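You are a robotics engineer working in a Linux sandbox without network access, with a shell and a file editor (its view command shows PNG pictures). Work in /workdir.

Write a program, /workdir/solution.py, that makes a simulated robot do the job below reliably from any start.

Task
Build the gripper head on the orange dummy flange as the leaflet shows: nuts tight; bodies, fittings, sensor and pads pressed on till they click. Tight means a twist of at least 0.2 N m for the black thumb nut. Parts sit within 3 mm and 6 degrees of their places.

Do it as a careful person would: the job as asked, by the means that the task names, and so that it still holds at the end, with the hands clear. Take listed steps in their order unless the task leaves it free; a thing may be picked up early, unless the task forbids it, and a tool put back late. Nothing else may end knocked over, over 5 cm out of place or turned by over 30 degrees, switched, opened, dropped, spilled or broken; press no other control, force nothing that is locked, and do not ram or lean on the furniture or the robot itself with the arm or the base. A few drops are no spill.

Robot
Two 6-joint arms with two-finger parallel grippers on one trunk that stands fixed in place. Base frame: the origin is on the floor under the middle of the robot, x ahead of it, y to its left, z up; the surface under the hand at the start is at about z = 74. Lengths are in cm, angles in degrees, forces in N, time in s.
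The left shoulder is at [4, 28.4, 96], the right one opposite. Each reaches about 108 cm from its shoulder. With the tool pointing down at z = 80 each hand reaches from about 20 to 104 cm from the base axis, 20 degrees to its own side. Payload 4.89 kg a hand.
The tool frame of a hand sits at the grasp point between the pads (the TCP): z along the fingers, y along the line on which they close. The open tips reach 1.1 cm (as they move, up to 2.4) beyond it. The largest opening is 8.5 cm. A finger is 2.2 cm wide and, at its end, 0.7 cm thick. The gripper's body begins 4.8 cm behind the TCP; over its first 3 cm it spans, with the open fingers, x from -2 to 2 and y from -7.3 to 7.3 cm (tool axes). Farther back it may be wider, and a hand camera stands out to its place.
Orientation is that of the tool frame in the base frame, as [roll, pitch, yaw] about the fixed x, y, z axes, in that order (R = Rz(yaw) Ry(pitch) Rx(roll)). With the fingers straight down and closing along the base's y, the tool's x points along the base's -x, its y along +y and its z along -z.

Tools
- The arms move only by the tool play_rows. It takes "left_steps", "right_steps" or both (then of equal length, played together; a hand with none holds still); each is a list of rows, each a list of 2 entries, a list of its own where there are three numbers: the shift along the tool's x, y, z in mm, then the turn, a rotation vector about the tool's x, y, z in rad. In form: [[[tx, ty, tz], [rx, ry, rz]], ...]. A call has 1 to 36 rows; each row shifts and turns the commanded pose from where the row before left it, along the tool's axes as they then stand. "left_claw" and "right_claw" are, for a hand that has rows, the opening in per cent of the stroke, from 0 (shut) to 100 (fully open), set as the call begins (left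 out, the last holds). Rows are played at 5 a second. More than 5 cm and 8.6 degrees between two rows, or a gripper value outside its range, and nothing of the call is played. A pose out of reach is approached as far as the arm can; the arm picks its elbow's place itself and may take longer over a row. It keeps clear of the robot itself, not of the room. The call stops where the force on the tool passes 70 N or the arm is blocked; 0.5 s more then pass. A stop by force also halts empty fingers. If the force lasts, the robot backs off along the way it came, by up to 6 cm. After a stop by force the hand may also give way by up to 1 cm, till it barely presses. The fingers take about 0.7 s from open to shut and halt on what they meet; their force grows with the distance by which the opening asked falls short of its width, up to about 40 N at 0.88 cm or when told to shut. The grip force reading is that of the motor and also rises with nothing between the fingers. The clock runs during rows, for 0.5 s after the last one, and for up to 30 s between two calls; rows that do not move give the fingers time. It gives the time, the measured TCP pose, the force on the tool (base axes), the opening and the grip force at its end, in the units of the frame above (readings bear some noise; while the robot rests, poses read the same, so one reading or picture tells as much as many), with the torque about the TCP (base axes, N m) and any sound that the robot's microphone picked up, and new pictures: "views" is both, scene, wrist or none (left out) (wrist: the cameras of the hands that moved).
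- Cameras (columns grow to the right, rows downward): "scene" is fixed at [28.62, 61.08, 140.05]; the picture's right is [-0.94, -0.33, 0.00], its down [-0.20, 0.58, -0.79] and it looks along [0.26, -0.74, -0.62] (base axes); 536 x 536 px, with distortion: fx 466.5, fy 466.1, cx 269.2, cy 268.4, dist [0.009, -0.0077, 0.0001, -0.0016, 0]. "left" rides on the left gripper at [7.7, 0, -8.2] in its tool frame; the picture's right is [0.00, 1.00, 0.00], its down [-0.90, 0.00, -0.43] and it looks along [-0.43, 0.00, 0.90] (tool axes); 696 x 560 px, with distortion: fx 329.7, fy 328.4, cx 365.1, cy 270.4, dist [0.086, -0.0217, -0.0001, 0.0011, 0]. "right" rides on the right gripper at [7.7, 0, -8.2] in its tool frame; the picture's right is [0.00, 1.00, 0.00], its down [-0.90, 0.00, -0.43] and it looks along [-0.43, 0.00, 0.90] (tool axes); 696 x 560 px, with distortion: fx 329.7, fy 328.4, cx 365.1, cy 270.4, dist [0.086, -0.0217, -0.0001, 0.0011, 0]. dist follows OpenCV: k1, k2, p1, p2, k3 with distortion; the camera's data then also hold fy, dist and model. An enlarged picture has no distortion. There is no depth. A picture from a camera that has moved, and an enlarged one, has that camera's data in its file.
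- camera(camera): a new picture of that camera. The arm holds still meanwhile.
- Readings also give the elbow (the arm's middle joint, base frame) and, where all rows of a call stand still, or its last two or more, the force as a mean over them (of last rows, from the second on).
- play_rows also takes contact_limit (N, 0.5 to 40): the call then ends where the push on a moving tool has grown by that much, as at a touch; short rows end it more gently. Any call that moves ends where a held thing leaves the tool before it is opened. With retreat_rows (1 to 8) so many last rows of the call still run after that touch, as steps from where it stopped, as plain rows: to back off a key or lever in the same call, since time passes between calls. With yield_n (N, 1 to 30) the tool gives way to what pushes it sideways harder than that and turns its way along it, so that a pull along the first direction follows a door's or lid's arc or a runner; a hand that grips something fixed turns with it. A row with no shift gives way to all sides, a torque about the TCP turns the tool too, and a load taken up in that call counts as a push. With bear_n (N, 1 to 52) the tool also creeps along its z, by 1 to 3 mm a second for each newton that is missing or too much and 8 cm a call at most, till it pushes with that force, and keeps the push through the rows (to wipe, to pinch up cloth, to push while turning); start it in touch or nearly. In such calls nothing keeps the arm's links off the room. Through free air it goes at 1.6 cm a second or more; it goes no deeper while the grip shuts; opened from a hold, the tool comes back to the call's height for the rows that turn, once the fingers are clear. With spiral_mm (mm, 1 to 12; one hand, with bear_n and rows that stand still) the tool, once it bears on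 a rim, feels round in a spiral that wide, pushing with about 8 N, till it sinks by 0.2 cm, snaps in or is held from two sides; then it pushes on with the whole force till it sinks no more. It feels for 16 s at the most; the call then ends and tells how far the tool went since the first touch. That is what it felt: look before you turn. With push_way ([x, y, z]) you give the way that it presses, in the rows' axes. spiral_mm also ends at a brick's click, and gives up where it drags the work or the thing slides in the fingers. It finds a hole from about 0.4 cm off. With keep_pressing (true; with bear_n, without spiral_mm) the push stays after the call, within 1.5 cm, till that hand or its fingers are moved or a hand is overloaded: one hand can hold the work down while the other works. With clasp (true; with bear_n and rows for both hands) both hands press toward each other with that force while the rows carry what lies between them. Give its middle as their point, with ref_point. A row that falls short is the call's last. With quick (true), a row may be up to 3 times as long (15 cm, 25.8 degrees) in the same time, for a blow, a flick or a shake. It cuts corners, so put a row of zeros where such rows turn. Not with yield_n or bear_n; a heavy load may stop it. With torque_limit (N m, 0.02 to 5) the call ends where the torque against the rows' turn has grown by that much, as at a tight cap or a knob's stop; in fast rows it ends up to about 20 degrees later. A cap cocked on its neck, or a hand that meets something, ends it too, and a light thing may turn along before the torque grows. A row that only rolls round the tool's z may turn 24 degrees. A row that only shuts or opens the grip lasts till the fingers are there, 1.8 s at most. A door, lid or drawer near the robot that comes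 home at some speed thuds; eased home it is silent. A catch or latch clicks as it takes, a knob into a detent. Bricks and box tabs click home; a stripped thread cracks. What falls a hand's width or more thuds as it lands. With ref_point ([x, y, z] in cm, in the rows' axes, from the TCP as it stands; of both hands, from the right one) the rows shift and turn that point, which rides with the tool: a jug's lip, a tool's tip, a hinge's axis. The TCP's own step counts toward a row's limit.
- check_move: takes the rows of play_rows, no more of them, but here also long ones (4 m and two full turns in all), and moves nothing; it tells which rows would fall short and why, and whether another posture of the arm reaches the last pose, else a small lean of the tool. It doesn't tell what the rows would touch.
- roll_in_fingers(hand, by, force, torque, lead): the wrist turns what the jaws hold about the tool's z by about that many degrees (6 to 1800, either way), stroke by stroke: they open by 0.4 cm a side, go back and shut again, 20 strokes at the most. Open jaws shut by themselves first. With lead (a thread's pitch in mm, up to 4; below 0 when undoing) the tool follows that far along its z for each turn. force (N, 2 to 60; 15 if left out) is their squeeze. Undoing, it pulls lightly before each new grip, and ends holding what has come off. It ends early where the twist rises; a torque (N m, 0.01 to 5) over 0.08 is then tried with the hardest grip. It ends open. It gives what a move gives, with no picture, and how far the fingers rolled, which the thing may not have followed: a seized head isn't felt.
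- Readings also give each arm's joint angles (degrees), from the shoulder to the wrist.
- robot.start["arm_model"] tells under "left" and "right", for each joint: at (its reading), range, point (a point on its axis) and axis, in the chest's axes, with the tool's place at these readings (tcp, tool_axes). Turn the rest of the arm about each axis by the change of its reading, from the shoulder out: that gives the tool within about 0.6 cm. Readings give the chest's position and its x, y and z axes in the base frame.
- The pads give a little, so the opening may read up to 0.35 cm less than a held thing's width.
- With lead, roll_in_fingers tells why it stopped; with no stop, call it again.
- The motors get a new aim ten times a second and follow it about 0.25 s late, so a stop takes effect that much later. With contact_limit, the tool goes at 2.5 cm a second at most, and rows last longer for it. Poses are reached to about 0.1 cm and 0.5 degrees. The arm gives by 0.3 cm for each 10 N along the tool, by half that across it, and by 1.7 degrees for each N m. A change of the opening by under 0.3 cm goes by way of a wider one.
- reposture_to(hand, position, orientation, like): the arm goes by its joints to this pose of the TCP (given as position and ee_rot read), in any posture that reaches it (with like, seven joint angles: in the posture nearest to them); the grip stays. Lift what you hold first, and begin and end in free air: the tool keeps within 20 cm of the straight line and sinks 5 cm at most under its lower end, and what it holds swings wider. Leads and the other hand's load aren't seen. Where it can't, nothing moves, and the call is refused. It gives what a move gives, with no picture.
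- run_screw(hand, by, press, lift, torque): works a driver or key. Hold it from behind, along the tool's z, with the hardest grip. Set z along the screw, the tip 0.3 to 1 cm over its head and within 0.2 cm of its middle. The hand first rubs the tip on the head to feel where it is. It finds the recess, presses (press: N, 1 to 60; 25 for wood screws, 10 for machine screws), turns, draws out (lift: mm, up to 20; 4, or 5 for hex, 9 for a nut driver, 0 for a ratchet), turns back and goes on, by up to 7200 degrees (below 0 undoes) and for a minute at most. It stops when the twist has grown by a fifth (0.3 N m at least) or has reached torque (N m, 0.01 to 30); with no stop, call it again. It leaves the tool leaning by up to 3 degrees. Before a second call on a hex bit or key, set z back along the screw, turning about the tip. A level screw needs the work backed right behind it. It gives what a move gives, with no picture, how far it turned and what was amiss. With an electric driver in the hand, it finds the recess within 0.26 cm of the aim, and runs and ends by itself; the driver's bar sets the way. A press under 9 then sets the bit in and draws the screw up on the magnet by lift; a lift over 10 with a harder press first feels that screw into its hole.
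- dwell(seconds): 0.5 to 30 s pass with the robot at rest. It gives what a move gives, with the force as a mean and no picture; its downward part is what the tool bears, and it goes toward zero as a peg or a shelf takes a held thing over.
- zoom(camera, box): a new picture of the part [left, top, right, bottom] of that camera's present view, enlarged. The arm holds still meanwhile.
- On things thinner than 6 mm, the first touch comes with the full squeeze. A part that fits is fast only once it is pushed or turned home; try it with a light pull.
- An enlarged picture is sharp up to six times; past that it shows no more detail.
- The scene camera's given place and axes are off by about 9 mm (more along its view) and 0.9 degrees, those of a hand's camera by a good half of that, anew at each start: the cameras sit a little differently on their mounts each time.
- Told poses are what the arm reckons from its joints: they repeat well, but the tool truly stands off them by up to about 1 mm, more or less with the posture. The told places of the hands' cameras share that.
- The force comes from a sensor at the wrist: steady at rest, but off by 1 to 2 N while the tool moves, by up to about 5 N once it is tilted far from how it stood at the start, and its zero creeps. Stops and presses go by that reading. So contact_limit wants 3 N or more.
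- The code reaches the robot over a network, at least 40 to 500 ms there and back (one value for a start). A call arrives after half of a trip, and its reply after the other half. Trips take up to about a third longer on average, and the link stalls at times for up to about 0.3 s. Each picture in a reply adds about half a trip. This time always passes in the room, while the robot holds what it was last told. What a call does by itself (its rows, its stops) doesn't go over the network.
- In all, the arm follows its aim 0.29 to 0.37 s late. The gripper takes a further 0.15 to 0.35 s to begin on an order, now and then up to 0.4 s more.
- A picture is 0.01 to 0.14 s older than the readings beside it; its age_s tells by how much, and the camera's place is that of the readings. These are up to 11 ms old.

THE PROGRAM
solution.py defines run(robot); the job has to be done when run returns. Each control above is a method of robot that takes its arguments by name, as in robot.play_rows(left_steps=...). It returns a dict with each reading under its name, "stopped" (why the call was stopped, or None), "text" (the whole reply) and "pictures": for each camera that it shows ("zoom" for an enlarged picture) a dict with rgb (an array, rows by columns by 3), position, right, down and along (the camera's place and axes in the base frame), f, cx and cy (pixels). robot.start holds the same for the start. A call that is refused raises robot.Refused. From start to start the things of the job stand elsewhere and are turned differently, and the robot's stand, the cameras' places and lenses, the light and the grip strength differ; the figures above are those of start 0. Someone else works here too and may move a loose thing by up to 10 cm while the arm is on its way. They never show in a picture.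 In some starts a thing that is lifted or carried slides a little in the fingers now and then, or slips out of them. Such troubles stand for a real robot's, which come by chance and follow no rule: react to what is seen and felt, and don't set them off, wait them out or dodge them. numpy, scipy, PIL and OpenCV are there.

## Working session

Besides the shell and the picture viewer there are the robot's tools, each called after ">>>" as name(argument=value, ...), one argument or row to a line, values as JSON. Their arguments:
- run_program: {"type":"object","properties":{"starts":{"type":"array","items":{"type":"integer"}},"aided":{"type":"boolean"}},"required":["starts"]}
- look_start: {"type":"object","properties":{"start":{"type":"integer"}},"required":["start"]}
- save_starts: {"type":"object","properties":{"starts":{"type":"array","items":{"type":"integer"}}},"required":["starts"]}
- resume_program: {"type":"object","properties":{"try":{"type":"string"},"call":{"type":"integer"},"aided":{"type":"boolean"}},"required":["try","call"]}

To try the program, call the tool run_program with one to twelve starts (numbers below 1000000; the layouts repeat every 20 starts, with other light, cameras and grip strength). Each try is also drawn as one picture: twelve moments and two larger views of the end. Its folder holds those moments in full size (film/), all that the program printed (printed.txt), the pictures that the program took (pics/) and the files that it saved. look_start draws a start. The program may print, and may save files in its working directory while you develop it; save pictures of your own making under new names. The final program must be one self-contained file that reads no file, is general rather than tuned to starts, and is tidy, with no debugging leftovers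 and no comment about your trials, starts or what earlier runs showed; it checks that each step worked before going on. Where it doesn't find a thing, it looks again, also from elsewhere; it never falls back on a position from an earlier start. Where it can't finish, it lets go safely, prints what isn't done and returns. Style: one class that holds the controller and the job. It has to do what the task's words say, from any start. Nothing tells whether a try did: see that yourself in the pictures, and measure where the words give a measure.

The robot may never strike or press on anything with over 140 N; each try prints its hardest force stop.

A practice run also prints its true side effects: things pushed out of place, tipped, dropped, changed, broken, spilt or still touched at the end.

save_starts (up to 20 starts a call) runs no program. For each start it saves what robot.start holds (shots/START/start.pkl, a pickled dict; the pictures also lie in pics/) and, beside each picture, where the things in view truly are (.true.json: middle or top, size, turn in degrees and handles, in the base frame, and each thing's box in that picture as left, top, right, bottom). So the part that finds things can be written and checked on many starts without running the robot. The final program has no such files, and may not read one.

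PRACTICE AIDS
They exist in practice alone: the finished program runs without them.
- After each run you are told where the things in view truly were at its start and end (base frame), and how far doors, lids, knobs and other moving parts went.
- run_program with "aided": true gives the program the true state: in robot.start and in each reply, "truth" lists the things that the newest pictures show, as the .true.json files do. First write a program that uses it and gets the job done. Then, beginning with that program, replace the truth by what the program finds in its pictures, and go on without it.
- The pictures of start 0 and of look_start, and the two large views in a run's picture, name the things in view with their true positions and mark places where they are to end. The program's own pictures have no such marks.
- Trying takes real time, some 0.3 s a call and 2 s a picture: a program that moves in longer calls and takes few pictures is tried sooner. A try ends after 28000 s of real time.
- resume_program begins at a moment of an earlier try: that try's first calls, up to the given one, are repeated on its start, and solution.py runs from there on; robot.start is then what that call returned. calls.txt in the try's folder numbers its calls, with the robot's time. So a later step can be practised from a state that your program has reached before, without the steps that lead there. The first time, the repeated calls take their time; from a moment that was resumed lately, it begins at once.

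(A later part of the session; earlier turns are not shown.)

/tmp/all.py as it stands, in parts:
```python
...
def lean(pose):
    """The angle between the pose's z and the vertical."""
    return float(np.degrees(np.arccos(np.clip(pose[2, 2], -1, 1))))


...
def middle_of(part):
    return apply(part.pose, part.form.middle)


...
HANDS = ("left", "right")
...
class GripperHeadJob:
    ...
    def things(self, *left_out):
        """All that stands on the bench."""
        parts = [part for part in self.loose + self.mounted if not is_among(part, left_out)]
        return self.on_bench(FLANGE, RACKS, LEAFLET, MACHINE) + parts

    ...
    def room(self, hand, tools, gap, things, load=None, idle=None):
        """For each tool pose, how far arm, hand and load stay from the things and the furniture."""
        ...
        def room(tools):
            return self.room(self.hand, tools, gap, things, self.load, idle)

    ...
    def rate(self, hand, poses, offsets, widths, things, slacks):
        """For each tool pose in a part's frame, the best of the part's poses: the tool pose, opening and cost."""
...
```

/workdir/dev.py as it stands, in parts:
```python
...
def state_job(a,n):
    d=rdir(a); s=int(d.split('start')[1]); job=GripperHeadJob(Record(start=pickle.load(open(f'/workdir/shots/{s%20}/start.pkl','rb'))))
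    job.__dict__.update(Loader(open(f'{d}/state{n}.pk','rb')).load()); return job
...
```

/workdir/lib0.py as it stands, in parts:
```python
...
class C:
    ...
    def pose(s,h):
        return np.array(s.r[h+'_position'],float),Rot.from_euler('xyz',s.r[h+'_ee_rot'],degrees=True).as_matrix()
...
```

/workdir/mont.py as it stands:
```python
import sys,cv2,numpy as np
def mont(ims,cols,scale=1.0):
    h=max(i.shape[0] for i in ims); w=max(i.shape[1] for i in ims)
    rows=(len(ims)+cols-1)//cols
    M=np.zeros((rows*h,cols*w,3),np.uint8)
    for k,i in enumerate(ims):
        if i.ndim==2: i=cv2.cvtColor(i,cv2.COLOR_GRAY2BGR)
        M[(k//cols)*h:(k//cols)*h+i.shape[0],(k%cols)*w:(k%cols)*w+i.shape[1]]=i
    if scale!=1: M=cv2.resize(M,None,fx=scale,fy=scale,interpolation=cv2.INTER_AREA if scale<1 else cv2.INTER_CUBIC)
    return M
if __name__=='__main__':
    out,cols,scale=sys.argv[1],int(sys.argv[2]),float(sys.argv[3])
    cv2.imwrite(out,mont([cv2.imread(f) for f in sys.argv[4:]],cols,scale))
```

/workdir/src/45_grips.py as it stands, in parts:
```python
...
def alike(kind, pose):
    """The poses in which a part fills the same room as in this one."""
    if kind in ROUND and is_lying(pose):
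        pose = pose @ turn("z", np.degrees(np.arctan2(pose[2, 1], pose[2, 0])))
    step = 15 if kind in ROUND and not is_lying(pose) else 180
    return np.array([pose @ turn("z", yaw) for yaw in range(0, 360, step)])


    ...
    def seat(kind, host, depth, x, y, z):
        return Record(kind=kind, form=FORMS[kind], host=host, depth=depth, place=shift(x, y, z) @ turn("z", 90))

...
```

```bash
cd /workdir; cat dev.py; cat src/10_geometry.py
```

```text
import pickle,glob,os,sys,json,time
SRC=''.join(open(f).read() for f in sorted(glob.glob('/workdir/src/*.py'))); open('/tmp/all.py','w').write(SRC); exec(compile(SRC,'/tmp/all.py','exec'))
from mont import mont
np.set_printoptions(precision=3,suppress=True,linewidth=200)
def L(n): return pickle.load(open('/workdir/runs/'+n+'.pkl','rb'))
def draw(view,things,scale=1,crop=None,col=(255,0,255),base=None):
    im=np.clip(view.rgb[...,::-1],0,255).astype(np.uint8).copy() if base is None else base
    if scale!=1 and base is None: im=cv2.resize(im,None,fx=scale,fy=scale,interpolation=2)
    for t in things:
        try: o=outline(view,t.form,t.pose,[x for x in things if x is not t])
        except Exception as e: continue
        for p in o.pixels: cv2.circle(im,tuple(np.rint(((p+.5)*scale-.5)*16).astype(int).tolist()),12,col,-1,cv2.LINE_AA,4)
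    return im
def load_log(d):
    log=pickle.load(open(f'{d}/log.pk','rb'))
    for e in log: e['pic']['rgb']=cv2.imdecode(e['pic']['rgb'],1)
    return log
def mkview(e,corr=np.eye(4)):
    tool=told_camera(e['pic'])@inverse(CAMERA_MOUNT)
    v=view_of(e['pic'],corr,[Record(form=hand_shape(e['gap']),pose=tool)]); v.tool=tool; v.hand=e['hand']; v.tag=e['tag']; return v
KN={'brown adapter plate':'plate','gripper beam':'beam','steel jaw':'jaw','black thumb nut':'nut','black gripper body':'body','blue air fitting':'fitting','orange finger pad':'pad'}
def truth(s): return [(KN.get(t['name'],t['name']),np.array(t['centre']),t['yaw'],t['tilt']) for t in json.load(open(f'/workdir/shots/{s%20}/pics/000_scene.true.json'))['things']]
def DEBUG(*a): pass
def survey(d):
    cal=pickle.load(open('/workdir/cal.pk','rb'))[d]; log=load_log(d)
    V=[mkview(e,cal[e['hand']][1]) for e in log if e['tag']=='survey']
    bs=[cal[h][0] for h in HANDS]
    bench=shift(*np.mean([b[:2,3] for b in bs],0),MAT_LEVEL)@turn('z',np.mean([heading(b) for b in bs]))
    return V,bench,[Record(form=f,pose=pickle.load(open('/workdir/leaf.pk','rb'))[d] if f is LEAFLET else bench) for f in (FLANGE,RACKS,LEAFLET,MACHINE)]
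def show(v,form,pose,others=(),size=260,label=''):
    line=outline(v,form,pose,others); c=project(v,apply(pose,form.middle)); sc=pixels_per_cm(v,apply(pose,form.middle)); r=min(form.radius,5)*sc*1.15; k=size/2/r
    M=np.array([[k,0,size/2-k*c[0]],[0,k,size/2-k*c[1]]]); im=cv2.warpAffine(np.clip(v.rgb[...,::-1],0,255).astype(np.uint8),M,(size,size),flags=2)
    if len(line.index)>7:
        slack=1+.025*sc; m,cl=nearest_edges(v,line,1.5*slack); f=np.sqrt(cl)*np.exp(-(m/slack)**4)
        for p,q in zip(line.pixels@M[:,:2].T+M[:,2],f): cv2.circle(im,tuple(np.rint(p*16).astype(int).tolist()),14,(0,int(255*q),int(255*(1-q))),-1,cv2.LINE_AA,4)
    cv2.putText(im,label,(3,14),0,.5,(0,255,255),1); return im
def offline_job(d):
    s=int(d.split('start')[1]); st=pickle.load(open(f'/workdir/shots/{s%20}/start.pkl','rb'))
    job=GripperHeadJob(Record(start=st)); cal=pickle.load(open('/workdir/cal.pk','rb'))[d]
    m=np.mean([cal[h][0] for h in HANDS],0); job.bench=shift(*m[:2,3],MAT_LEVEL)@turn('z',heading(m)); job.flanges={h:cal[h][0] for h in HANDS}
    job.leaflet=Record(form=LEAFLET,pose=pickle.load(open('/workdir/leaf.pk','rb'))[d]); job.choose_rests()
    job.loose=[Record(kind=k,form=FORMS[k],pose=p) for k,p in pickle.load(open(d+'/parts.pk','rb'))]
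    return job
def slope(T): return 180-lean(T)

_x=open('/workdir/x_log.py').read(); exec(_x[_x.index('NAMED ='):_x.index('def save_state')])
def NOTE(*a): pass
def PLAN(*a): pass
def rdir(a): return glob.glob('/workdir/runs/'+a.replace('_','_start'))[0]
def state_job(a,n):
    d=rdir(a); s=int(d.split('start')[1]); job=GripperHeadJob(Record(start=pickle.load(open(f'/workdir/shots/{s%20}/start.pkl','rb'))))
    job.__dict__.update(Loader(open(f'{d}/state{n}.pk','rb')).load()); return job
def run_views(a,numbers):
    d=rdir(a); log=pickle.load(open(d+'/log.pk','rb')); N=pickle.load(open(d+'/notes.pk','rb')); out=[]
    for k in numbers:
        e=log[k]; v=mkview(dict(e,pic=dict(e['pic'],rgb=cv2.imdecode(e['pic']['rgb'],1))),N['corr'][e['hand']]); v.truth=e.get('truth'); v.number=k; out.append(v)
    return out
def P(*a): print(*a)
def fm(v,n=2): return np.round(v,n)
"""Builds the gripper head on the dummy flange, in the order of the leaflet.

Every thing is known by its shape.  The hand cameras are calibrated on the flange, the parts are found by
matching their edges in the pictures, and each part is measured again in the fingers before it is put on.
Lengths are in cm, angles in degrees and poses are 4 x 4 matrices in the base frame.
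"""
import itertools
import re
from collections import Counter
from types import SimpleNamespace as Record

import cv2
import numpy as np
from scipy.spatial.transform import Rotation

# ---------------------------------------------------------------------------------------------- poses

UP = np.array([0.0, 0.0, 1.0])


def shift(x=0.0, y=0.0, z=0.0):
    pose = np.eye(4)
    pose[:3, 3] = x, y, z
    return pose


def twist(vector):
    """The pose for a shift (cm) and a rotation vector (rad), given as six numbers."""
    pose = shift(*vector[:3])
    pose[:3, :3] = cv2.Rodrigues(np.array(vector[3:], float))[0]
    return pose


def untwist(pose):
    return np.r_[pose[:3, 3], Rotation.from_matrix(pose[:3, :3]).as_rotvec()]


def turn(axis, degrees):
    vector = np.zeros(6)
    vector[3 + "xyz".index(axis)] = np.radians(degrees)
    return twist(vector)


def inverse(pose):
    back = np.eye(4)
    back[:3, :3] = pose[:3, :3].T
    back[:3, 3] = -pose[:3, :3].T @ pose[:3, 3]
    return back


def apply(pose, points):
    return np.asarray(points, float) @ pose[:3, :3].T + pose[:3, 3]


def moved_to(pose, position):
    moved = pose.copy()
    moved[:3, 3] = position
    return moved


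def angle_between(a, b):
    cosine = (np.trace(a[:3, :3].T @ b[:3, :3]) - 1) / 2
    return float(np.degrees(np.arccos(np.clip(cosine, -1, 1))))


def distance(a, b):
    return float(np.linalg.norm(a[:3, 3] - b[:3, 3]))


def is_near(a, b, apart, degrees):
    return distance(a, b) < apart and angle_between(a, b) < degrees


def lean(pose):
    """The angle between the pose's z and the vertical."""
    return float(np.degrees(np.arccos(np.clip(pose[2, 2], -1, 1))))


def is_lying(pose):
    return 30 < lean(pose) < 150


def heading(pose):
    return float(np.degrees(np.arctan2(pose[1, 0], pose[0, 0])))


def unit(vectors):
    return vectors / np.maximum(np.linalg.norm(vectors, axis=-1, keepdims=True), 1e-9)


# --------------------------------------------------------------------------------------------- shapes

def rectangle(length, width, z, x=0.0, y=0.0):
    return np.array([[x + a * length / 2, y + b * width / 2, z] for a, b in ((1, 1), (-1, 1), (-1, -1), (1, -1))])


def circle(diameter, z, x=0.0, y=0.0, sides=20):
    angles = np.arange(sides) * 2 * np.pi / sides
    return np.c_[x + diameter / 2 * np.cos(angles), y + diameter / 2 * np.sin(angles), np.full(sides, float(z))]


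def solid(foot, top, colour):
    """The convex piece between two outlines that both run anticlockwise."""
    sides = unit(np.cross(np.roll(foot, -1, 0) - foot, top - foot))
    cap = unit(np.cross(top[1] - top[0], top[2] - top[1]))
    normals = np.vstack([sides, -cap, cap])
    offsets = np.einsum("ij,ij->i", normals, np.vstack([foot, foot[0], top[0]]))
    return Record(foot=foot, top=top, normals=normals, offsets=offsets, colour=colour)


def block(length, width, z0, z1, colour=None, x=0.0, y=0.0):
    return solid(rectangle(length, width, z0, x, y), rectangle(length, width, z1, x, y), colour)


def rod(diameter, z0, z1, colour, x=0.0, y=0.0, sides=20, tip=None):
    return solid(circle(diameter, z0, x, y, sides), circle(tip or diameter, z1, x, y, sides), colour)


def edges_of(pieces, marks):
    """Each edge as (start, end, normal of one face, normal of the other, whether it is a crease)."""
    for piece in pieces:
        count = len(piece.foot)
        for i in range(count):
            j = (i + 1) % count
            yield piece.foot[i], piece.foot[j], piece.normals[i], piece.normals[-2], True
            yield piece.top[i], piece.top[j], piece.normals[i], piece.normals[-1], True
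            yield piece.foot[j], piece.top[j], piece.normals[i], piece.normals[j], count <= 6
    for mark in marks:
        normal = unit(np.cross(mark[1] - mark[0], mark[2] - mark[1]))
        for start, end in zip(mark, np.roll(mark, -1, 0)):
            yield start, end, normal, normal, True


def fractions(length, step):
    count = max(1, int(round(length / step)))
    return (np.arange(count) + 0.5) / count


def skin_of(piece, step):
    """Points spread over the faces of a piece, with the normals there."""
    count = len(piece.foot)
    quads = [(piece.foot[i], piece.foot[(i + 1) % count], piece.top[i], piece.top[(i + 1) % count], piece.normals[i])
             for i in range(0, count, 1 if count <= 6 else 2)]
    for ring, normal in ((piece.foot, piece.normals[-2]), (piece.top, piece.normals[-1])):
        a, b, c, d = (ring[k * count // 4] for k in range(4))
        quads.append((a, b, d, c, normal))
    points, normals = [], []
    for a, b, c, d, normal in quads:
        grid = np.meshgrid(fractions(np.linalg.norm(b - a), step), fractions(np.linalg.norm(c - a), step))
        s, t = (part.reshape(-1, 1) for part in grid)
        points.append((a + (b - a) * s) * (1 - t) + (c + (d - c) * s) * t)
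        normals.append(np.tile(normal, (len(s), 1)))
    return np.vstack(points), np.vstack(normals)


def outside(form, points):
    """About how far points, given in the shape's frame, lie outside it; below zero inside."""
    heights = points @ form.normals.T - form.offsets
    return np.maximum.reduceat(heights, form.firsts, axis=1).min(axis=1)


def shape(pieces, marks=(), step=0.2):
    """A shape made of convex pieces and of outlines marked on them, sampled along its edges and faces."""
    form = Record(pieces=pieces, step=step, normals=np.vstack([p.normals for p in pieces]),
                  offsets=np.concatenate([p.offsets for p in pieces]),
                  firsts=np.cumsum([0] + [len(p.offsets) for p in pieces[:-1]]),
                  corners=np.vstack([ring for p in pieces for ring in (p.foot, p.top)]))
    rows = []
    for start, end, one, other, crease in edges_of(pieces, marks):
        length = np.linalg.norm(end - start)
        stops = fractions(length, step)
        common = np.r_[(end - start) / length, one, other, crease, length / len(stops)]
        rows.append(np.c_[start + stops[:, None] * (end - start), np.tile(common, (len(stops), 1))])
    rows = np.vstack(rows)
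    form.points, form.along, form.one, form.other = rows[:, 0:3], rows[:, 3:6], rows[:, 6:9], rows[:, 9:12]
    form.crease, form.length = rows[:, 12] > 0, rows[:, 13]
    skins = [skin_of(piece, 2 * step) for piece in pieces]
    points, normals = np.vstack([s[0] for s in skins]), np.vstack([s[1] for s in skins])
    colours = np.concatenate([[piece.colour or ""] * len(s[0]) for piece, s in zip(pieces, skins)])
    bare = outside(form, points + 0.03 * normals) > 0
    form.skin, form.skin_normals, form.skin_colours = points[bare], normals[bare], colours[bare]
    cloud = np.vstack([form.corners, form.points, form.skin])
    form.cloud = cloud[np.unique(np.round(cloud / (1.5 * step)), axis=0, return_index=True)[1]]
    form.middle = (form.corners.min(0) + form.corners.max(0)) / 2
    form.radius = float(np.linalg.norm(form.corners - form.middle, axis=1).max())
    return form


def hidden_by(form, points, eye, margin=-0.015):
    """Which of the points the shape hides from the eye; all in the shape's frame."""
    here = (points @ form.normals.T - form.offsets - margin).astype(np.float32)
    there = (form.normals @ eye - form.offsets - margin).astype(np.float32)
    drop = here - there
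    cut = here / np.where(np.abs(drop) < 1e-9, 1e-9, drop)
    enter = np.maximum.reduceat(np.where(drop >= 0, cut, 0), form.firsts, axis=1)
    leave = np.minimum.reduceat(np.where(drop < 0, cut, 1), form.firsts, axis=1)
    return (np.maximum(enter, 0) < np.minimum(leave, 1)).any(axis=1)
```

```bash
cd /workdir; cat src/20_models.py; cat t_why.py; cat ed.py
```

```text
# ---------------------------------------------------------------------------------- the bench and parts
# The bench frame lies on the mat under the flange's middle: x away from the robot, y along the flange.
# A part's frame lies in the middle of its underside, with z up as it is mounted.

MAT_LEVEL = 74.2
MAT_THICKNESS = 0.2
MAT = (-25.3, 10.68, -41.97, 38.48)
TABLE = (-26.94, 32.78, -42.9, 100.0)
STUD, STUD_TOP, POST, PORT, SLOT = 2.8, 8.37, 12.2, 7.4, 1.6
DISC_TOP, PLATE_TOP, BEAM_TOP = 4.5, 5.32, 6.72
NUT_LEAD = 0.17  # a little more than the thread's pitch, so that the nut is pushed on lightly
BOTH = (-1, 1)


def region(x0, x1, y0, y1, z0, z1):
    return block(x1 - x0, y1 - y0, z0, z1, None, (x0 + x1) / 2, (y0 + y1) / 2)


def pin(diameter, z0, z1, tip, x=0.0, y=0.0):
    return [rod(diameter, z0, z1 - 0.13, "steel", x, y, 12), rod(diameter, z1 - 0.13, z1, "steel", x, y, 12, tip)]


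FLANGE = shape(
    [block(7.97, 30.94, 0, 0.87, "orange"), rod(5.24, 0.87, 3.61, "black", sides=28),
     rod(7.79, 3.61, DISC_TOP, "steel", sides=48)]
    + [rod(2.14, 0.87, 5.27, "black", y=side * POST) for side in BOTH]
    + [piece for side in BOTH for piece in pin(0.6, DISC_TOP, STUD_TOP, 0.4, y=side * STUD)],
    [circle(0.87, 1.0, a * 2.9, b * 14.3, 12) for a in BOTH for b in BOTH], 0.3)
RACKS = shape(
    [block(3.2, 14, 0, 1.5, None, -6, -27.5), block(3.6, 17, 0, 1.5, None, 3, -27.5)],
    [circle(0.9, 1.5, -6, -27.5 + 5 * k) for k in (-1, 0, 1)]
    + [rectangle(0.95, 1.74, 1.5, 3, -27.5 + 4.5 * k) for k in (-1.5, -0.5, 0.5, 1.5)], 0.4)
LEAFLET = shape([solid(rectangle(17, 42, 0, 20.25, -7), rectangle(0.3, 42, 25.5, 28.5, -7), None),
                 region(11.75, 31.1, -28, 14, -0.2, 0)], step=0.6)
LEAFLET_RANGE = shape([solid(rectangle(20, 54, 0, 20.7, -6), rectangle(2, 54, 25.5, 28.5, -6), None)], step=60)
MACHINE = shape([region(-5.3, 20.5, 40.3, 70, -0.2, 12.5), region(-6.6, -5.3, 42, 54, 4.5, 8.5),
                 region(-1, 19, 42, 62.5, 12.5, 22.5), region(1, 19, 42, 48, 22.5, 38)], step=3)
WALL = shape([region(-120, 120, -80, -48, -74, 150)], step=60)
TABLE_TOP = shape([region(*TABLE, -8, -MAT_THICKNESS), region(*MAT, -MAT_THICKNESS, 0)], step=0.5)

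FORMS = {
    "plate": shape([block(8.4, 4.8, 0, 0.8, "brown")], [circle(0.68, 0.8, side * STUD) for side in BOTH]),
    "beam": shape(
        [block(30, 3.62, 0, 1.38, "steel")]
        + [piece for side in BOTH for off in (-1.1, 1.1) for piece in pin(0.5, 1.38, 2.29, 0.3, side * POST + off)],
        [circle(0.67, 1.38, side * STUD) for side in BOTH] + [circle(0.79, 1.38, k * PORT) for k in (-1, 0, 1)], 0.25),
    "nut": shape([rod(1.6, 0, 0.45, "black"), rod(2.42, 0.45, 1.47, "black", sides=32)],
                 [circle(0.66, 1.47), circle(0.66, 0)[::-1]], 0.15),
    "body": shape(
        [block(3.97, 5.38, 0, 2.98, "black")],
        [rectangle(1.74, 0.93, 2.98, 0, side * SLOT) for side in BOTH] + [circle(0.58, 0, 1.1 * side)[::-1] for side in BOTH]
        + [apply(turn("z", yaw) @ turn("y", 90), mark) for yaw in (0, 180)
           for mark in (rectangle(0.62, 5.04, 2, -2.31), circle(0.6, 2, -1, -1.7, 12), circle(0.6, 2, -1, 1.7, 12))], 0.17),
    "fitting": shape(
        [rod(0.8, 0, 1, "steel", sides=16), rod(1.73, 1, 1.58, "steel", sides=6), rod(1.39, 1.58, 2.36, "steel"),
         rod(1.58, 2.36, 3.63, "blue"), rod(1.58, 3.63, 3.76, "blue", tip=1.35)], [circle(0.62, 3.76, sides=12)], 0.15),
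    "sensor": shape(
        [rod(0.8, 0, 1, "steel", sides=16), rod(1.84, 1, 1.27, "steel", sides=6), rod(1.19, 1.27, 3.01, "steel"),
         rod(1.32, 3.01, 6.02, "yellow"), rod(1.32, 6.02, 6.12, "yellow", tip=1.12)], step=0.15),
    "jaw": shape(
        [block(1.6, 0.8, 0, 1.38, "steel"), block(2.19, 1.29, 1.38, 1.9, "steel"), block(1.6, 0.8, 1.9, 4.41, "steel"),
         solid(rectangle(1.6, 0.8, 4.41), rectangle(1.37, 0.57, 4.54), "steel")], step=0.15),
    "pad": shape(
        [solid(rectangle(2.16, 1.36, 0), rectangle(2.3, 1.5, 0.07), "orange"), block(2.3, 1.5, 0.07, 2.11, "orange"),
         solid(rectangle(2.3, 1.5, 2.11), rectangle(2.16, 1.36, 2.18), "orange")], [rectangle(1.7, 0.9, 0)[::-1]], 0.15),
}

HEXAGONAL = ("fitting", "sensor")
BROAD = [FLANGE, RACKS, FORMS["plate"], FORMS["beam"], FORMS["body"]]

# How each kind can rest, upright first, and after how many degrees round the vertical it then looks the same.
RESTS = {kind: [(turn(axis, degrees), period) for axis, degrees, period in rests] for kind, rests in {
    "plate": [("x", 0, 180)],
    "beam": [("x", 0, 180), ("x", 90, 360)],
    "nut": [("x", 0, 1), ("x", 180, 1), ("x", 90, 360), ("x", 48, 360)],
    "body": [("x", 0, 180), ("x", 180, 180), ("x", 90, 360), ("y", 90, 360)],
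    "fitting": [("x", 0, 60), ("x", 180, 60), ("x", 89, 360)],
    "sensor": [("x", 0, 60), ("x", 91.5, 360)],
    "jaw": [("x", 0, 180), ("x", 95.7, 360), ("y", 96.8, 360)],
    "pad": [("x", 0, 180), ("x", 180, 180), ("x", 90, 360), ("y", 90, 360)],
}.items()}


# ------------------------------------------------------------------------------------ the hand and arm

STROKE = 8.5
TOOL_DOWN = turn("y", 180)
CAMERA_MOUNT = shift(7.67, 0, -8.1) @ turn("z", 90) @ turn("x", -25.5)
STAND = shape([region(-30, 17, -56, 56, 0, 80)], step=60)


def tip_reach(gap):
    """How far the finger tips stand beyond the TCP at an opening; the fingers swing on links."""
    return float(np.sqrt(5.75 ** 2 - (gap / 2 - 0.57) ** 2) - 3.3)


def hand_shape(gap):
    """The hand as its own camera sees it, a little larger than it is."""
    tip, pieces = tip_reach(gap), [block(5, 15, -12, -5.8)]
    for side in BOTH:
        inner = gap / 2 - 0.06
        pieces += [solid(rectangle(2.5, 2.0, tip - 4, 0, side * (inner + 1.0)),
                         rectangle(2.5, 1.1, tip + 0.15, 0, side * (inner + 0.55)), None),
                   block(4.2, 4.2, -9, tip - 3.7, y=side * (inner + 1.8))]
    return shape(pieces, step=5)


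def hand_balls(gap):
    """The hand as balls (x, y, z, radius) in the tool frame; the pads are points on their faces."""
    tip, half = tip_reach(gap), gap / 2
    finger = [(x, half + y, tip - z, 0) for x in np.linspace(-1.1, 1.1, 5) for y in (0, 0.75)
              for z in (0, 0.5, 1.1, 1.8, 2.7, 3.6)]
    finger += [(x, half + y, tip - z, 0.6) for x in (-0.4, 0.4) for y, z in ((0.65, 2.2), (0.8, 3.2))]
    finger += [(x, half + y, tip - z, 0.75) for x in (-1.25, 0, 1.25) for y, z in ((0.8, 4.5), (1.7, 4.7), (2.5, 5.1))]
    finger += [(x, half / 2 + 1, tip / 2 - 6.1, 1) for x in (-1, 1)]
    finger += [(0, half / 2 + 4.2, tip - 7.3, 1.4), (0, 5.8, 1.8 * tip - 10.7, 1.4), (0, 2.5, -8.6, 2.5)]
    body = [(0, 0, -10.3, 4.1), (0, 0, -13.5, 4.4), (0, 0, -17, 4.4), (0, 0, -21, 4.4), (0, 0, -26.2, 4.4),
            (8.3, 0, -9.4, 2.4), (5.5, 0, -11, 1.6)]
    return np.vstack([finger, np.array(finger) * [1, -1, 1, 1], body])


def arm_of(start, hand):
    """The lengths of an arm, from the robot's model of it."""
    model = start["arm_model"][hand]
    points = np.array(model["point"]) @ np.array(start["chest axes"]) + start["chest position"]
    across = np.array(model["axis"][1]) @ np.array(start["chest axes"])
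    offsets = (points - points[0]) @ across
    flat = points - offsets[:, None] * across
    tcp = np.array(model["tcp"]) @ np.array(start["chest axes"]) + start["chest position"]
    pointing = np.array(model["tool_axes"])[2] @ np.array(start["chest axes"])
    length = abs((tcp - points[5]) @ pointing)
    return Record(base=points[0], upper=np.linalg.norm(flat[3] - flat[0]), fore=np.linalg.norm(flat[4] - flat[3]),
                  shoulder=offsets[1], offset=offsets[5], hand=length,
                  wrist=np.linalg.norm(tcp - length * pointing - points[5]))


def postures(arm, tools):
    """For a stack of tool poses: whether the arm reaches them, its links as balls, and the wrist's angles."""
    pointing = tools[:, :3, 2]
    centre = tools[:, :3, 3] - arm.hand * pointing
    offset = centre - arm.base
    radius = np.maximum(np.hypot(offset[:, 0], offset[:, 1]), 20)
    swing = np.arctan2(offset[:, 1], offset[:, 0]) - np.arcsin(arm.offset / radius)
    ahead = np.c_[np.cos(swing), np.sin(swing), 0 * swing]
    across = np.cross(UP, ahead)
    link = unit(np.cross(pointing, across))
    wrist = centre - arm.wrist * link - arm.offset * across
    out, up = np.einsum("ij,ij->i", wrist - arm.base, ahead), wrist[:, 2] - arm.base[2]
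    cosine = (out ** 2 + up ** 2 - arm.upper ** 2 - arm.fore ** 2) / (2 * arm.upper * arm.fore)
    bend = np.arccos(np.clip(cosine, -1, 1))
    rise = np.arctan2(up, out) + np.arctan2(arm.fore * np.sin(bend), arm.upper + arm.fore * np.cos(bend))
    elbow = arm.base + arm.upper * (np.cos(rise)[:, None] * ahead + np.sin(rise)[:, None] * UP)
    spin = np.degrees(np.arctan2(-np.einsum("ij,ij->i", tools[:, :3, 1], link),
                                 -np.einsum("ij,ij->i", tools[:, :3, 0], link)))
    reached = ((bend > np.radians(16)) & (bend < np.radians(153)) & (np.abs(spin) < 168) & (out > 8)
               & (np.abs(np.einsum("ij,ij->i", pointing, across)) < 0.88) & (rise < np.radians(175)))
    inward = np.sign(arm.offset) * across
    links = [(elbow + (wrist - elbow) * t, 4.0) for t in np.linspace(0, 1, 9)]
    links += [(wrist + k * inward, 4.2) for k in (-2, 3, 8, 12.5)]
    links += [(centre - k * link, 4.2) for k in (0, 4, 8, 12)]
    links += [(elbow + k * inward, 5.8) for k in (2, 8, 14)]
    links += [(arm.base + arm.shoulder * across + (elbow - arm.base) * t, 5.5) for t in np.linspace(0, 0.9, 7)]
    links += [(arm.base + 0 * elbow + k * UP, 6.5) for k in (-12, -6, 1)]
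    balls = np.stack([np.c_[place, np.full(len(tools), size)] for place, size in links], axis=1)
    return Record(reached=reached, balls=balls, spin=spin, swing=np.degrees(swing), bend=np.degrees(bend))


def carried(tools, balls):
    """Balls given in the tool frame, placed at each of the tool poses."""
    centres = balls[:, :3] @ tools[:, :3, :3].transpose(0, 2, 1) + tools[:, None, :3, 3]
    return np.concatenate([centres, np.broadcast_to(balls[:, 3:], centres.shape[:2] + (1,))], axis=2)


def balls_apart(some, others):
    """For each row, the least gap between two sets of balls."""
    centres = np.linalg.norm(some[:, :, None, :3] - others[:, None, :, :3], axis=3)
    return (centres - some[:, :, None, 3] - others[:, None, :, 3]).min(axis=(1, 2))


def clearance(balls, things, most=3.0):
    """For each row of balls, how near it comes to any of the things."""
    flat = balls.reshape(-1, 4)
    free = np.full(len(flat), float(most))
    x, y, z, radius = np.ascontiguousarray(flat.T)
    reach = radius + most
    for thing in things:
        corners = apply(thing.pose, thing.form.corners)
        low, high = corners.min(0), corners.max(0)
        near = np.flatnonzero((z - reach < high[2]) & (y + reach > low[1]) & (y - reach < high[1]))
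        near = near[(x[near] + reach[near] > low[0]) & (x[near] - reach[near] < high[0])]
        for chunk in np.array_split(near, 1 + len(near) // 20000) if len(near) else ():
            gaps = outside(thing.form, apply(inverse(thing.pose), flat[chunk, :3])) - radius[chunk]
            free[chunk] = np.minimum(free[chunk], gaps)
    return free.reshape(balls.shape[:-1]).min(axis=-1)


def tool_pose(position, yaw=0.0, tilt=(0.0, 0.0)):
    """The tool pointing down, turned by yaw and then tilted by a level rotation vector."""
    return twist([*position, *np.radians(tilt), 0]) @ turn("z", yaw) @ TOOL_DOWN


def tool_numbers(arm, tool):
    """Position, yaw and tilt of a tool pose; the yaw counts whole turns as the wrist does."""
    axis = np.cross(-UP, tool[:3, 2])
    tilt = unit(axis)[:2] * np.arccos(np.clip(-tool[2, 2], -1, 1))
    yaw = heading(inverse(twist([0, 0, 0, *tilt, 0])) @ tool @ TOOL_DOWN)
    posture = postures(arm, tool[None])
    yaw += 360 * round((posture.swing[0] + posture.spin[0] - yaw) / 360)
    return np.r_[tool[:3, 3], yaw, np.degrees(tilt)]


def sweep(start, end, step=1.5, degrees=5.0):
    """The tool poses on the way between two sets of tool numbers, the first left out."""
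    way = end - start
    count = int(np.ceil(max(np.linalg.norm(way[:3]) / step, np.linalg.norm(way[3:]) / degrees, 1)))
    return np.array([tool_pose(q[:3], q[3], q[4:]) for q in start + way * np.arange(1, count + 1)[:, None] / count])
from dev import *
for a,n,kind in (('014_43',42,'plate'),('014_49',365,'jaw'),('014_51',326,'jaw'),('014_50',398,'pad')):
    job=state_job(a,n); part=[p for p in job.loose if p.kind==kind][0]; B=inverse(job.bench)
    print(a,kind,'bench',fm(job.bench[:2,3],1),round(heading(job.bench)),'part in bench',fm(apply(B,middle_of(part))),round(heading(B@part.pose)),'leaflet',fm((B@job.leaflet.pose)[:3,3]),round(heading(B@job.leaflet.pose),1))
    g=job.grips[kind]; poses=alike(kind,part.pose); things=job.things(part)
    tools=(poses[:,None]@g.tools).reshape(-1,4,4); W=np.tile(g.widths,len(poses)); C=np.tile(g.costs,len(poses)); sl=np.degrees(np.arccos(np.clip(-tools[:,2,2],-1,1)))
    for hand in HANDS:
        po=postures(job.arms[hand],tools); ok=po.reached&(sl<63)&(abs(tools[:,2,1])<.3); res=[]
        for w in set(W):
            i=np.flatnonzero(ok&(W==w))
            if not len(i): continue
            r=np.min([job.room(hand,shift(z=z)@tools[i],w+.5*(z>0),things) for z in (0,.6,1.7,3.2,5,8)],0)
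            res+=[(r[k],i[k]) for k in np.argsort(-r)[:1]]
        for r,k in res:
            T=np.array([shift(z=z)@tools[k] for z in (0,.6,1.7,3.2,5,8)]); hb=carried(T,hand_balls(W[k]+.5)); ab=postures(job.arms[hand],T).balls
            print('  ',hand,'w',W[k],'cost',round(C[k]),'slope',round(sl[k]),'room',round(r,2),'per z',fm(job.room(hand,T,W[k]+.5,things),1),'arm',fm(job.arm_room(hand,T),1),'hand/leaf',fm(clearance(hb,[job.leaflet]).min()),'arm/leaf',fm(clearance(ab,[job.leaflet]).min()),'arm/wall',fm(clearance(ab,job.on_bench(WALL)).min()),'arm/mach',fm(clearance(ab,job.on_bench(MACHINE)).min()))
def sub(f,a,b):
    s=open(f).read(); assert s.count(a)==1,(f,a,s.count(a)); open(f,'w').write(s.replace(a,b))
def between(f,a,b,new):
    """replace from a up to (not including) b"""
    s=open(f).read(); i=s.index(a); j=s.index(b,i+1) if b else len(s); open(f,'w').write(s[:i]+new+s[j:])
```

```bash
cd /workdir; cat > t_b.py <<'E'
from dev import *
for a,n in (('015_49',96),('015_58',109),('015_59',61),('015_42',42)):
    job=state_job(a,n); seat=job.seats[0]; part=[p for p in job.loose if p.kind=='plate'][0]
    print(a,'seat z',seat.pose[2,3],'bench',job.bench[:3,3],[ (h,f[:3,3],lean(f)) for h,f in job.flanges.items()], [p.kind for p in job.loose if np.linalg.norm(middle_of(p)[:2]-job.bench[:2,3])<9])
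    g=job.grips['plate']; print(len(g.costs),g.costs)
    for h in HANDS:
        tools=(alike('plate',seat.pose)[:,None]@g.tools).reshape(-1,4,4)
        print(h,job.room(h,tools,4.8,job.things(part)).max(), job.rate(h,alike('plate',seat.pose),g.tools,g.widths,job.things(part),(0.4,0.2)).costs.min())
E
OMP_NUM_THREADS=1 python t_b.py; diff <(cat src_014/45_grips.py) src/45_grips.py | head -40
```

```text
015_49 seat z 78.59460982475946 bench [ 72.013 -11.978  74.2  ] [('right', array([ 71.974, -11.957,  74.186]), 0.07714198040621807), ('left', array([ 72.052, -12.   ,  74.095]), 0.1384826638120547)] ['jaw']
120 [ 0.     7.865  7.865 18.785 18.785  0.     7.865  7.865 18.785 18.785  0.     7.865  7.865 18.785 18.785  0.     7.865  7.865 18.785 18.785  0.     7.865  7.865 18.785 18.785  0.     7.865  7.865
 18.785 18.785  0.     7.865  7.865 18.785 18.785  0.     7.865  7.865 18.785 18.785  0.     7.865  7.865 18.785 18.785  0.     7.865  7.865 18.785 18.785  0.     7.865  7.865 18.785 18.785  0.
  7.865  7.865 18.785 18.785  0.     7.865  7.865 18.785 18.785  0.     7.865  7.865 18.785 18.785  0.     7.865  7.865 18.785 18.785  0.     7.865  7.865 18.785 18.785  0.     7.865  7.865 18.785
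 18.785  0.     7.865  7.865 18.785 18.785  0.     7.865  7.865 18.785 18.785  0.     7.865  7.865 18.785 18.785  0.     7.865  7.865 18.785 18.785  0.     7.865  7.865 18.785 18.785  0.     7.865
  7.865 18.785 18.785  0.     7.865  7.865 18.785 18.785]
left 0.03697271477285824 inf
right 0.03697271477285824 inf
015_58 seat z 78.63076835568803 bench [ 76.965 -17.021  74.2  ] [('right', array([ 76.917, -16.985,  74.17 ]), 0.08484787993063526), ('left', array([ 77.014, -17.056,  74.131]), 0.18420000090931013)] ['body']
120 [ 0.     7.865  7.865 18.785 18.785  0.     7.865  7.865 18.785 18.785  0.     7.865  7.865 18.785 18.785  0.     7.865  7.865 18.785 18.785  0.     7.865  7.865 18.785 18.785  0.     7.865  7.865
 18.785 18.785  0.     7.865  7.865 18.785 18.785  0.     7.865  7.865 18.785 18.785  0.     7.865  7.865 18.785 18.785  0.     7.865  7.865 18.785 18.785  0.     7.865  7.865 18.785 18.785  0.
  7.865  7.865 18.785 18.785  0.     7.865  7.865 18.785 18.785  0.     7.865  7.865 18.785 18.785  0.     7.865  7.865 18.785 18.785  0.     7.865  7.865 18.785 18.785  0.     7.865  7.865 18.785
 18.785  0.     7.865  7.865 18.785 18.785  0.     7.865  7.865 18.785 18.785  0.     7.865  7.865 18.785 18.785  0.     7.865  7.865 18.785 18.785  0.     7.865  7.865 18.785 18.785  0.     7.865
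  7.865 18.785 18.785  0.     7.865  7.865 18.785 18.785]
left 0.014457879025854936 inf
right 0.07061623656557003 inf
015_59 seat z 78.60198217662321 bench [ 61.964 -17.047  74.2  ] [('right', array([ 61.992, -17.097,  74.171]), 0.23909853525671512), ('left', array([ 61.935, -16.997,  74.102]), 0.21445649003224815)] []
120 [ 0.     7.865  7.865 18.785 18.785  0.     7.865  7.865 18.785 18.785  0.     7.865  7.865 18.785 18.785  0.     7.865  7.865 18.785 18.785  0.     7.865  7.865 18.785 18.785  0.     7.865  7.865
 18.785 18.785  0.     7.865  7.865 18.785 18.785  0.     7.865  7.865 18.785 18.785  0.     7.865  7.865 18.785 18.785  0.     7.865  7.865 18.785 18.785  0.     7.865  7.865 18.785 18.785  0.
  7.865  7.865 18.785 18.785  0.     7.865  7.865 18.785 18.785  0.     7.865  7.865 18.785 18.785  0.     7.865  7.865 18.785 18.785  0.     7.865  7.865 18.785 18.785  0.     7.865  7.865 18.785
 18.785  0.     7.865  7.865 18.785 18.785  0.     7.865  7.865 18.785 18.785  0.     7.865  7.865 18.785 18.785  0.     7.865  7.865 18.785 18.785  0.     7.865  7.865 18.785 18.785  0.     7.865
  7.865 18.785 18.785  0.     7.865  7.865 18.785 18.785]
left 0.04214591496004516 inf
right 0.04214591496004516 inf
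015_42 seat z 78.7103717907658 bench [ 46.968 -11.956  74.2  ] [('right', array([ 46.974, -11.929,  74.209]), 0.04442297472388144), ('left', array([ 46.962, -11.982,  74.21 ]), 0.06207818398071609)] ['nut']
120 [ 0.     7.865  7.865 18.785 18.785  0.     7.865  7.865 18.785 18.785  0.     7.865  7.865 18.785 18.785  0.     7.865  7.865 18.785 18.785  0.     7.865  7.865 18.785 18.785  0.     7.865  7.865
 18.785 18.785  0.     7.865  7.865 18.785 18.785  0.     7.865  7.865 18.785 18.785  0.     7.865  7.865 18.785 18.785  0.     7.865  7.865 18.785 18.785  0.     7.865  7.865 18.785 18.785  0.
  7.865  7.865 18.785 18.785  0.     7.865  7.865 18.785 18.785  0.     7.865  7.865 18.785 18.785  0.     7.865  7.865 18.785 18.785  0.     7.865  7.865 18.785 18.785  0.     7.865  7.865 18.785
 18.785  0.     7.865  7.865 18.785 18.785  0.     7.865  7.865 18.785 18.785  0.     7.865  7.865 18.785 18.785  0.     7.865  7.865 18.785 18.785  0.     7.865  7.865 18.785 18.785  0.     7.865
  7.865 18.785 18.785  0.     7.865  7.865 18.785 18.785]
left 0.15705388434204792 10.35259245028749
right 0.15705388434204792 10.962870117787125
7a8
> PUSH = 4.0
15c16
<     "body": ((5.38, 3.97), (1.7,), 1.1),
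---
>     "body": ((5.38, 3.97), (1.7, 2.4), 1.1),
18,19c19,20
<     "jaw": ((0.8, 1.6), (3.4,), 1.3),
<     "pad": ((1.5, 2.3), (1.1,), 0.75),
---
>     "jaw": ((0.8, 1.6), (3.4, 4.0), 1.3),
>     "pad": ((1.5, 2.3), (1.1, 1.8), 0.75),
28c29
<     holds = [(shift(z=height) @ turn("z", 90 * quarter), width, 6 * rank + 3 * (kind == "jaw") * quarter)
---
>     holds = [(shift(z=height) @ turn("z", 90 * quarter), width, 8 * rank + 3 * (kind == "jaw") * quarter)
30c31,32
<     holds.append((shift(*form.middle) @ turn("x", 90), 2 * form.middle[2], 25))
---
>     if kind not in ("plate", "beam"):
>         holds.append((shift(*form.middle) @ turn("x", 90), 2 * form.middle[2], 25))
42c44
<     return Record(tools=tools, widths=widths, costs=costs)
---
>     return Record(tools=tools, approaches=tools, widths=widths, costs=costs)
46c48,60
<     return Record(tools=grips.tools[chosen], widths=grips.widths[chosen], costs=grips.costs[chosen])
---
>     return Record(**{name: values[chosen] for name, values in vars(grips).items()})
> 
> 
> def askew(grips):
>     """The grips again, with the hand coming in askew; the part falls into line as the fingers close."""
>     angles = np.array([pair for pair in itertools.product((0, -1, 1), repeat=2) if any(pair)])
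>     more = some_of(grips, np.tile(np.arange(len(grips.costs)), len(angles)))
>     angles = np.repeat(angles, len(grips.costs), axis=0)
>     more.costs = more.costs + 15 + 10 * np.abs(angles).sum(axis=1)
>     more.approaches = more.tools @ np.array([
>         shift(z=tip_reach(width)) @ turn("x", a * min(12, 22 / width)) @ turn("z", 15 * b) @ shift(z=-tip_reach(width))
>         for (a, b), width in zip(angles, more.widths)])
```

```bash
cd /workdir; ls runs/015_start54 runs/015_start57 | grep state | tr '\n' ' '; grep -E '^(==|!!)' runs/015_start54/log.txt runs/015_start57/log.txt | cut -c10-; grep -E 'found (sensor|fitting)' runs/015_start54/log.txt runs/015_start57/log.txt; free -g
```

```text
state137.pk state191.pk state206.pk state211.pk state218.pk state232.pk state246.pk state42.pk state46.pk state53.pk state69.pk state83.pk state126.pk state133.pk state140.pk state194.pk state208.pk state222.pk state236.pk state42.pk state56.pk state71.pk start54/log.txt:== 42 plate left cost 20 w 4.8 slopes 0,0 from [31.6 18.2 74.6]
start54/log.txt:!! the fingers met something
start54/log.txt:== 53 plate right cost 33 w 4.8 slopes 0,0 from [26.5 22.2 74.6]
start54/log.txt:== 69 beam right cost 6 w 3.62 slopes 0,0 from [32.8 -3.8 75.3]
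start54/log.txt:== 83 nut right cost 3 w 2.56 slopes 0,0 from [24.9 12.4 74.9]
start54/log.txt:== 137 nut right cost 4 w 2.56 slopes 0,0 from [26.0 3.1 74.9]
start54/log.txt:== 191 body right cost 2 w 3.97 slopes 0,0 from [43.6 8.8 75.7]
start54/log.txt:== 206 body left cost 15 w 5.38 slopes 0,0 from [45.0 23.7 75.7]
start54/log.txt:!! the fingers met something
start54/log.txt:== 218 body left cost 26 w 5.38 slopes 0,0 from [45.0 23.6 75.7]
start54/log.txt:== 232 fitting left cost 15 w 1.58 slopes 15,15 from [26.6 -28.4 76.1]
start54/log.txt:== 246 fitting left cost 39 w 1.58 slopes 30,30 from [27.1 -38.5 76.1]
start57/log.txt:== 42 plate left cost 16 w 4.8 slopes 0,0 from [57.8 2.6 74.6]
start57/log.txt:== 56 beam left cost 5 w 3.62 slopes 0,0 from [50.3 -20.9 75.3]
start57/log.txt:== 71 nut right cost 8 w 2.56 slopes 0,0 from [74.1 -6.0 74.9]
start57/log.txt:== 126 nut right cost 4 w 2.56 slopes 0,0 from [46.7 3.6 74.9]
start57/log.txt:!! the part slipped out of the fingers
start57/log.txt:== 140 nut right cost 4 w 2.56 slopes 0,0 from [46.5 3.9 74.9]
start57/log.txt:== 194 body right cost 0 w 3.97 slopes 0,0 from [56.1 14.0 75.7]
start57/log.txt:== 208 body right cost 0 w 3.97 slopes 0,0 from [70.2 9.5 75.7]
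start57/log.txt:== 222 fitting right cost 1 w 1.58 slopes 0,0 from [52.9 -56.1 76.1]
start57/log.txt:== 236 fitting right cost 1 w 1.58 slopes 0,0 from [56.0 -51.8 76.1]
runs/015_start54/log.txt:    * found fitting v21 at [26.6 -28.4 76.1] lean 0 e 0.84 x 0.99 c 0.85 L 43
runs/015_start54/log.txt:    * found fitting v21 at [27.1 -38.5 76.1] lean 0 e 0.87 x 1.00 c 0.76 L 21
runs/015_start54/log.txt:    * found sensor v21 at [41.0 -51.9 77.3] lean 0 e 0.89 x 0.95 c 1.00 L 28
runs/015_start57/log.txt:    * found fitting v21 at [52.9 -56.1 76.1] lean 0 e 0.85 x 1.00 c 0.94 L 27
runs/015_start57/log.txt:    * found fitting v21 at [56.0 -51.8 76.1] lean 0 e 0.82 x 0.99 c 0.84 L 36
runs/015_start57/log.txt:    * found sensor v21 at [72.5 -63.3 77.3] lean 0 e 0.67 x 0.98 c 1.00 L 36
               total        used        free      shared  buff/cache   available
Mem:               3           0           3           0           0           3
Swap:              0           0           0
```

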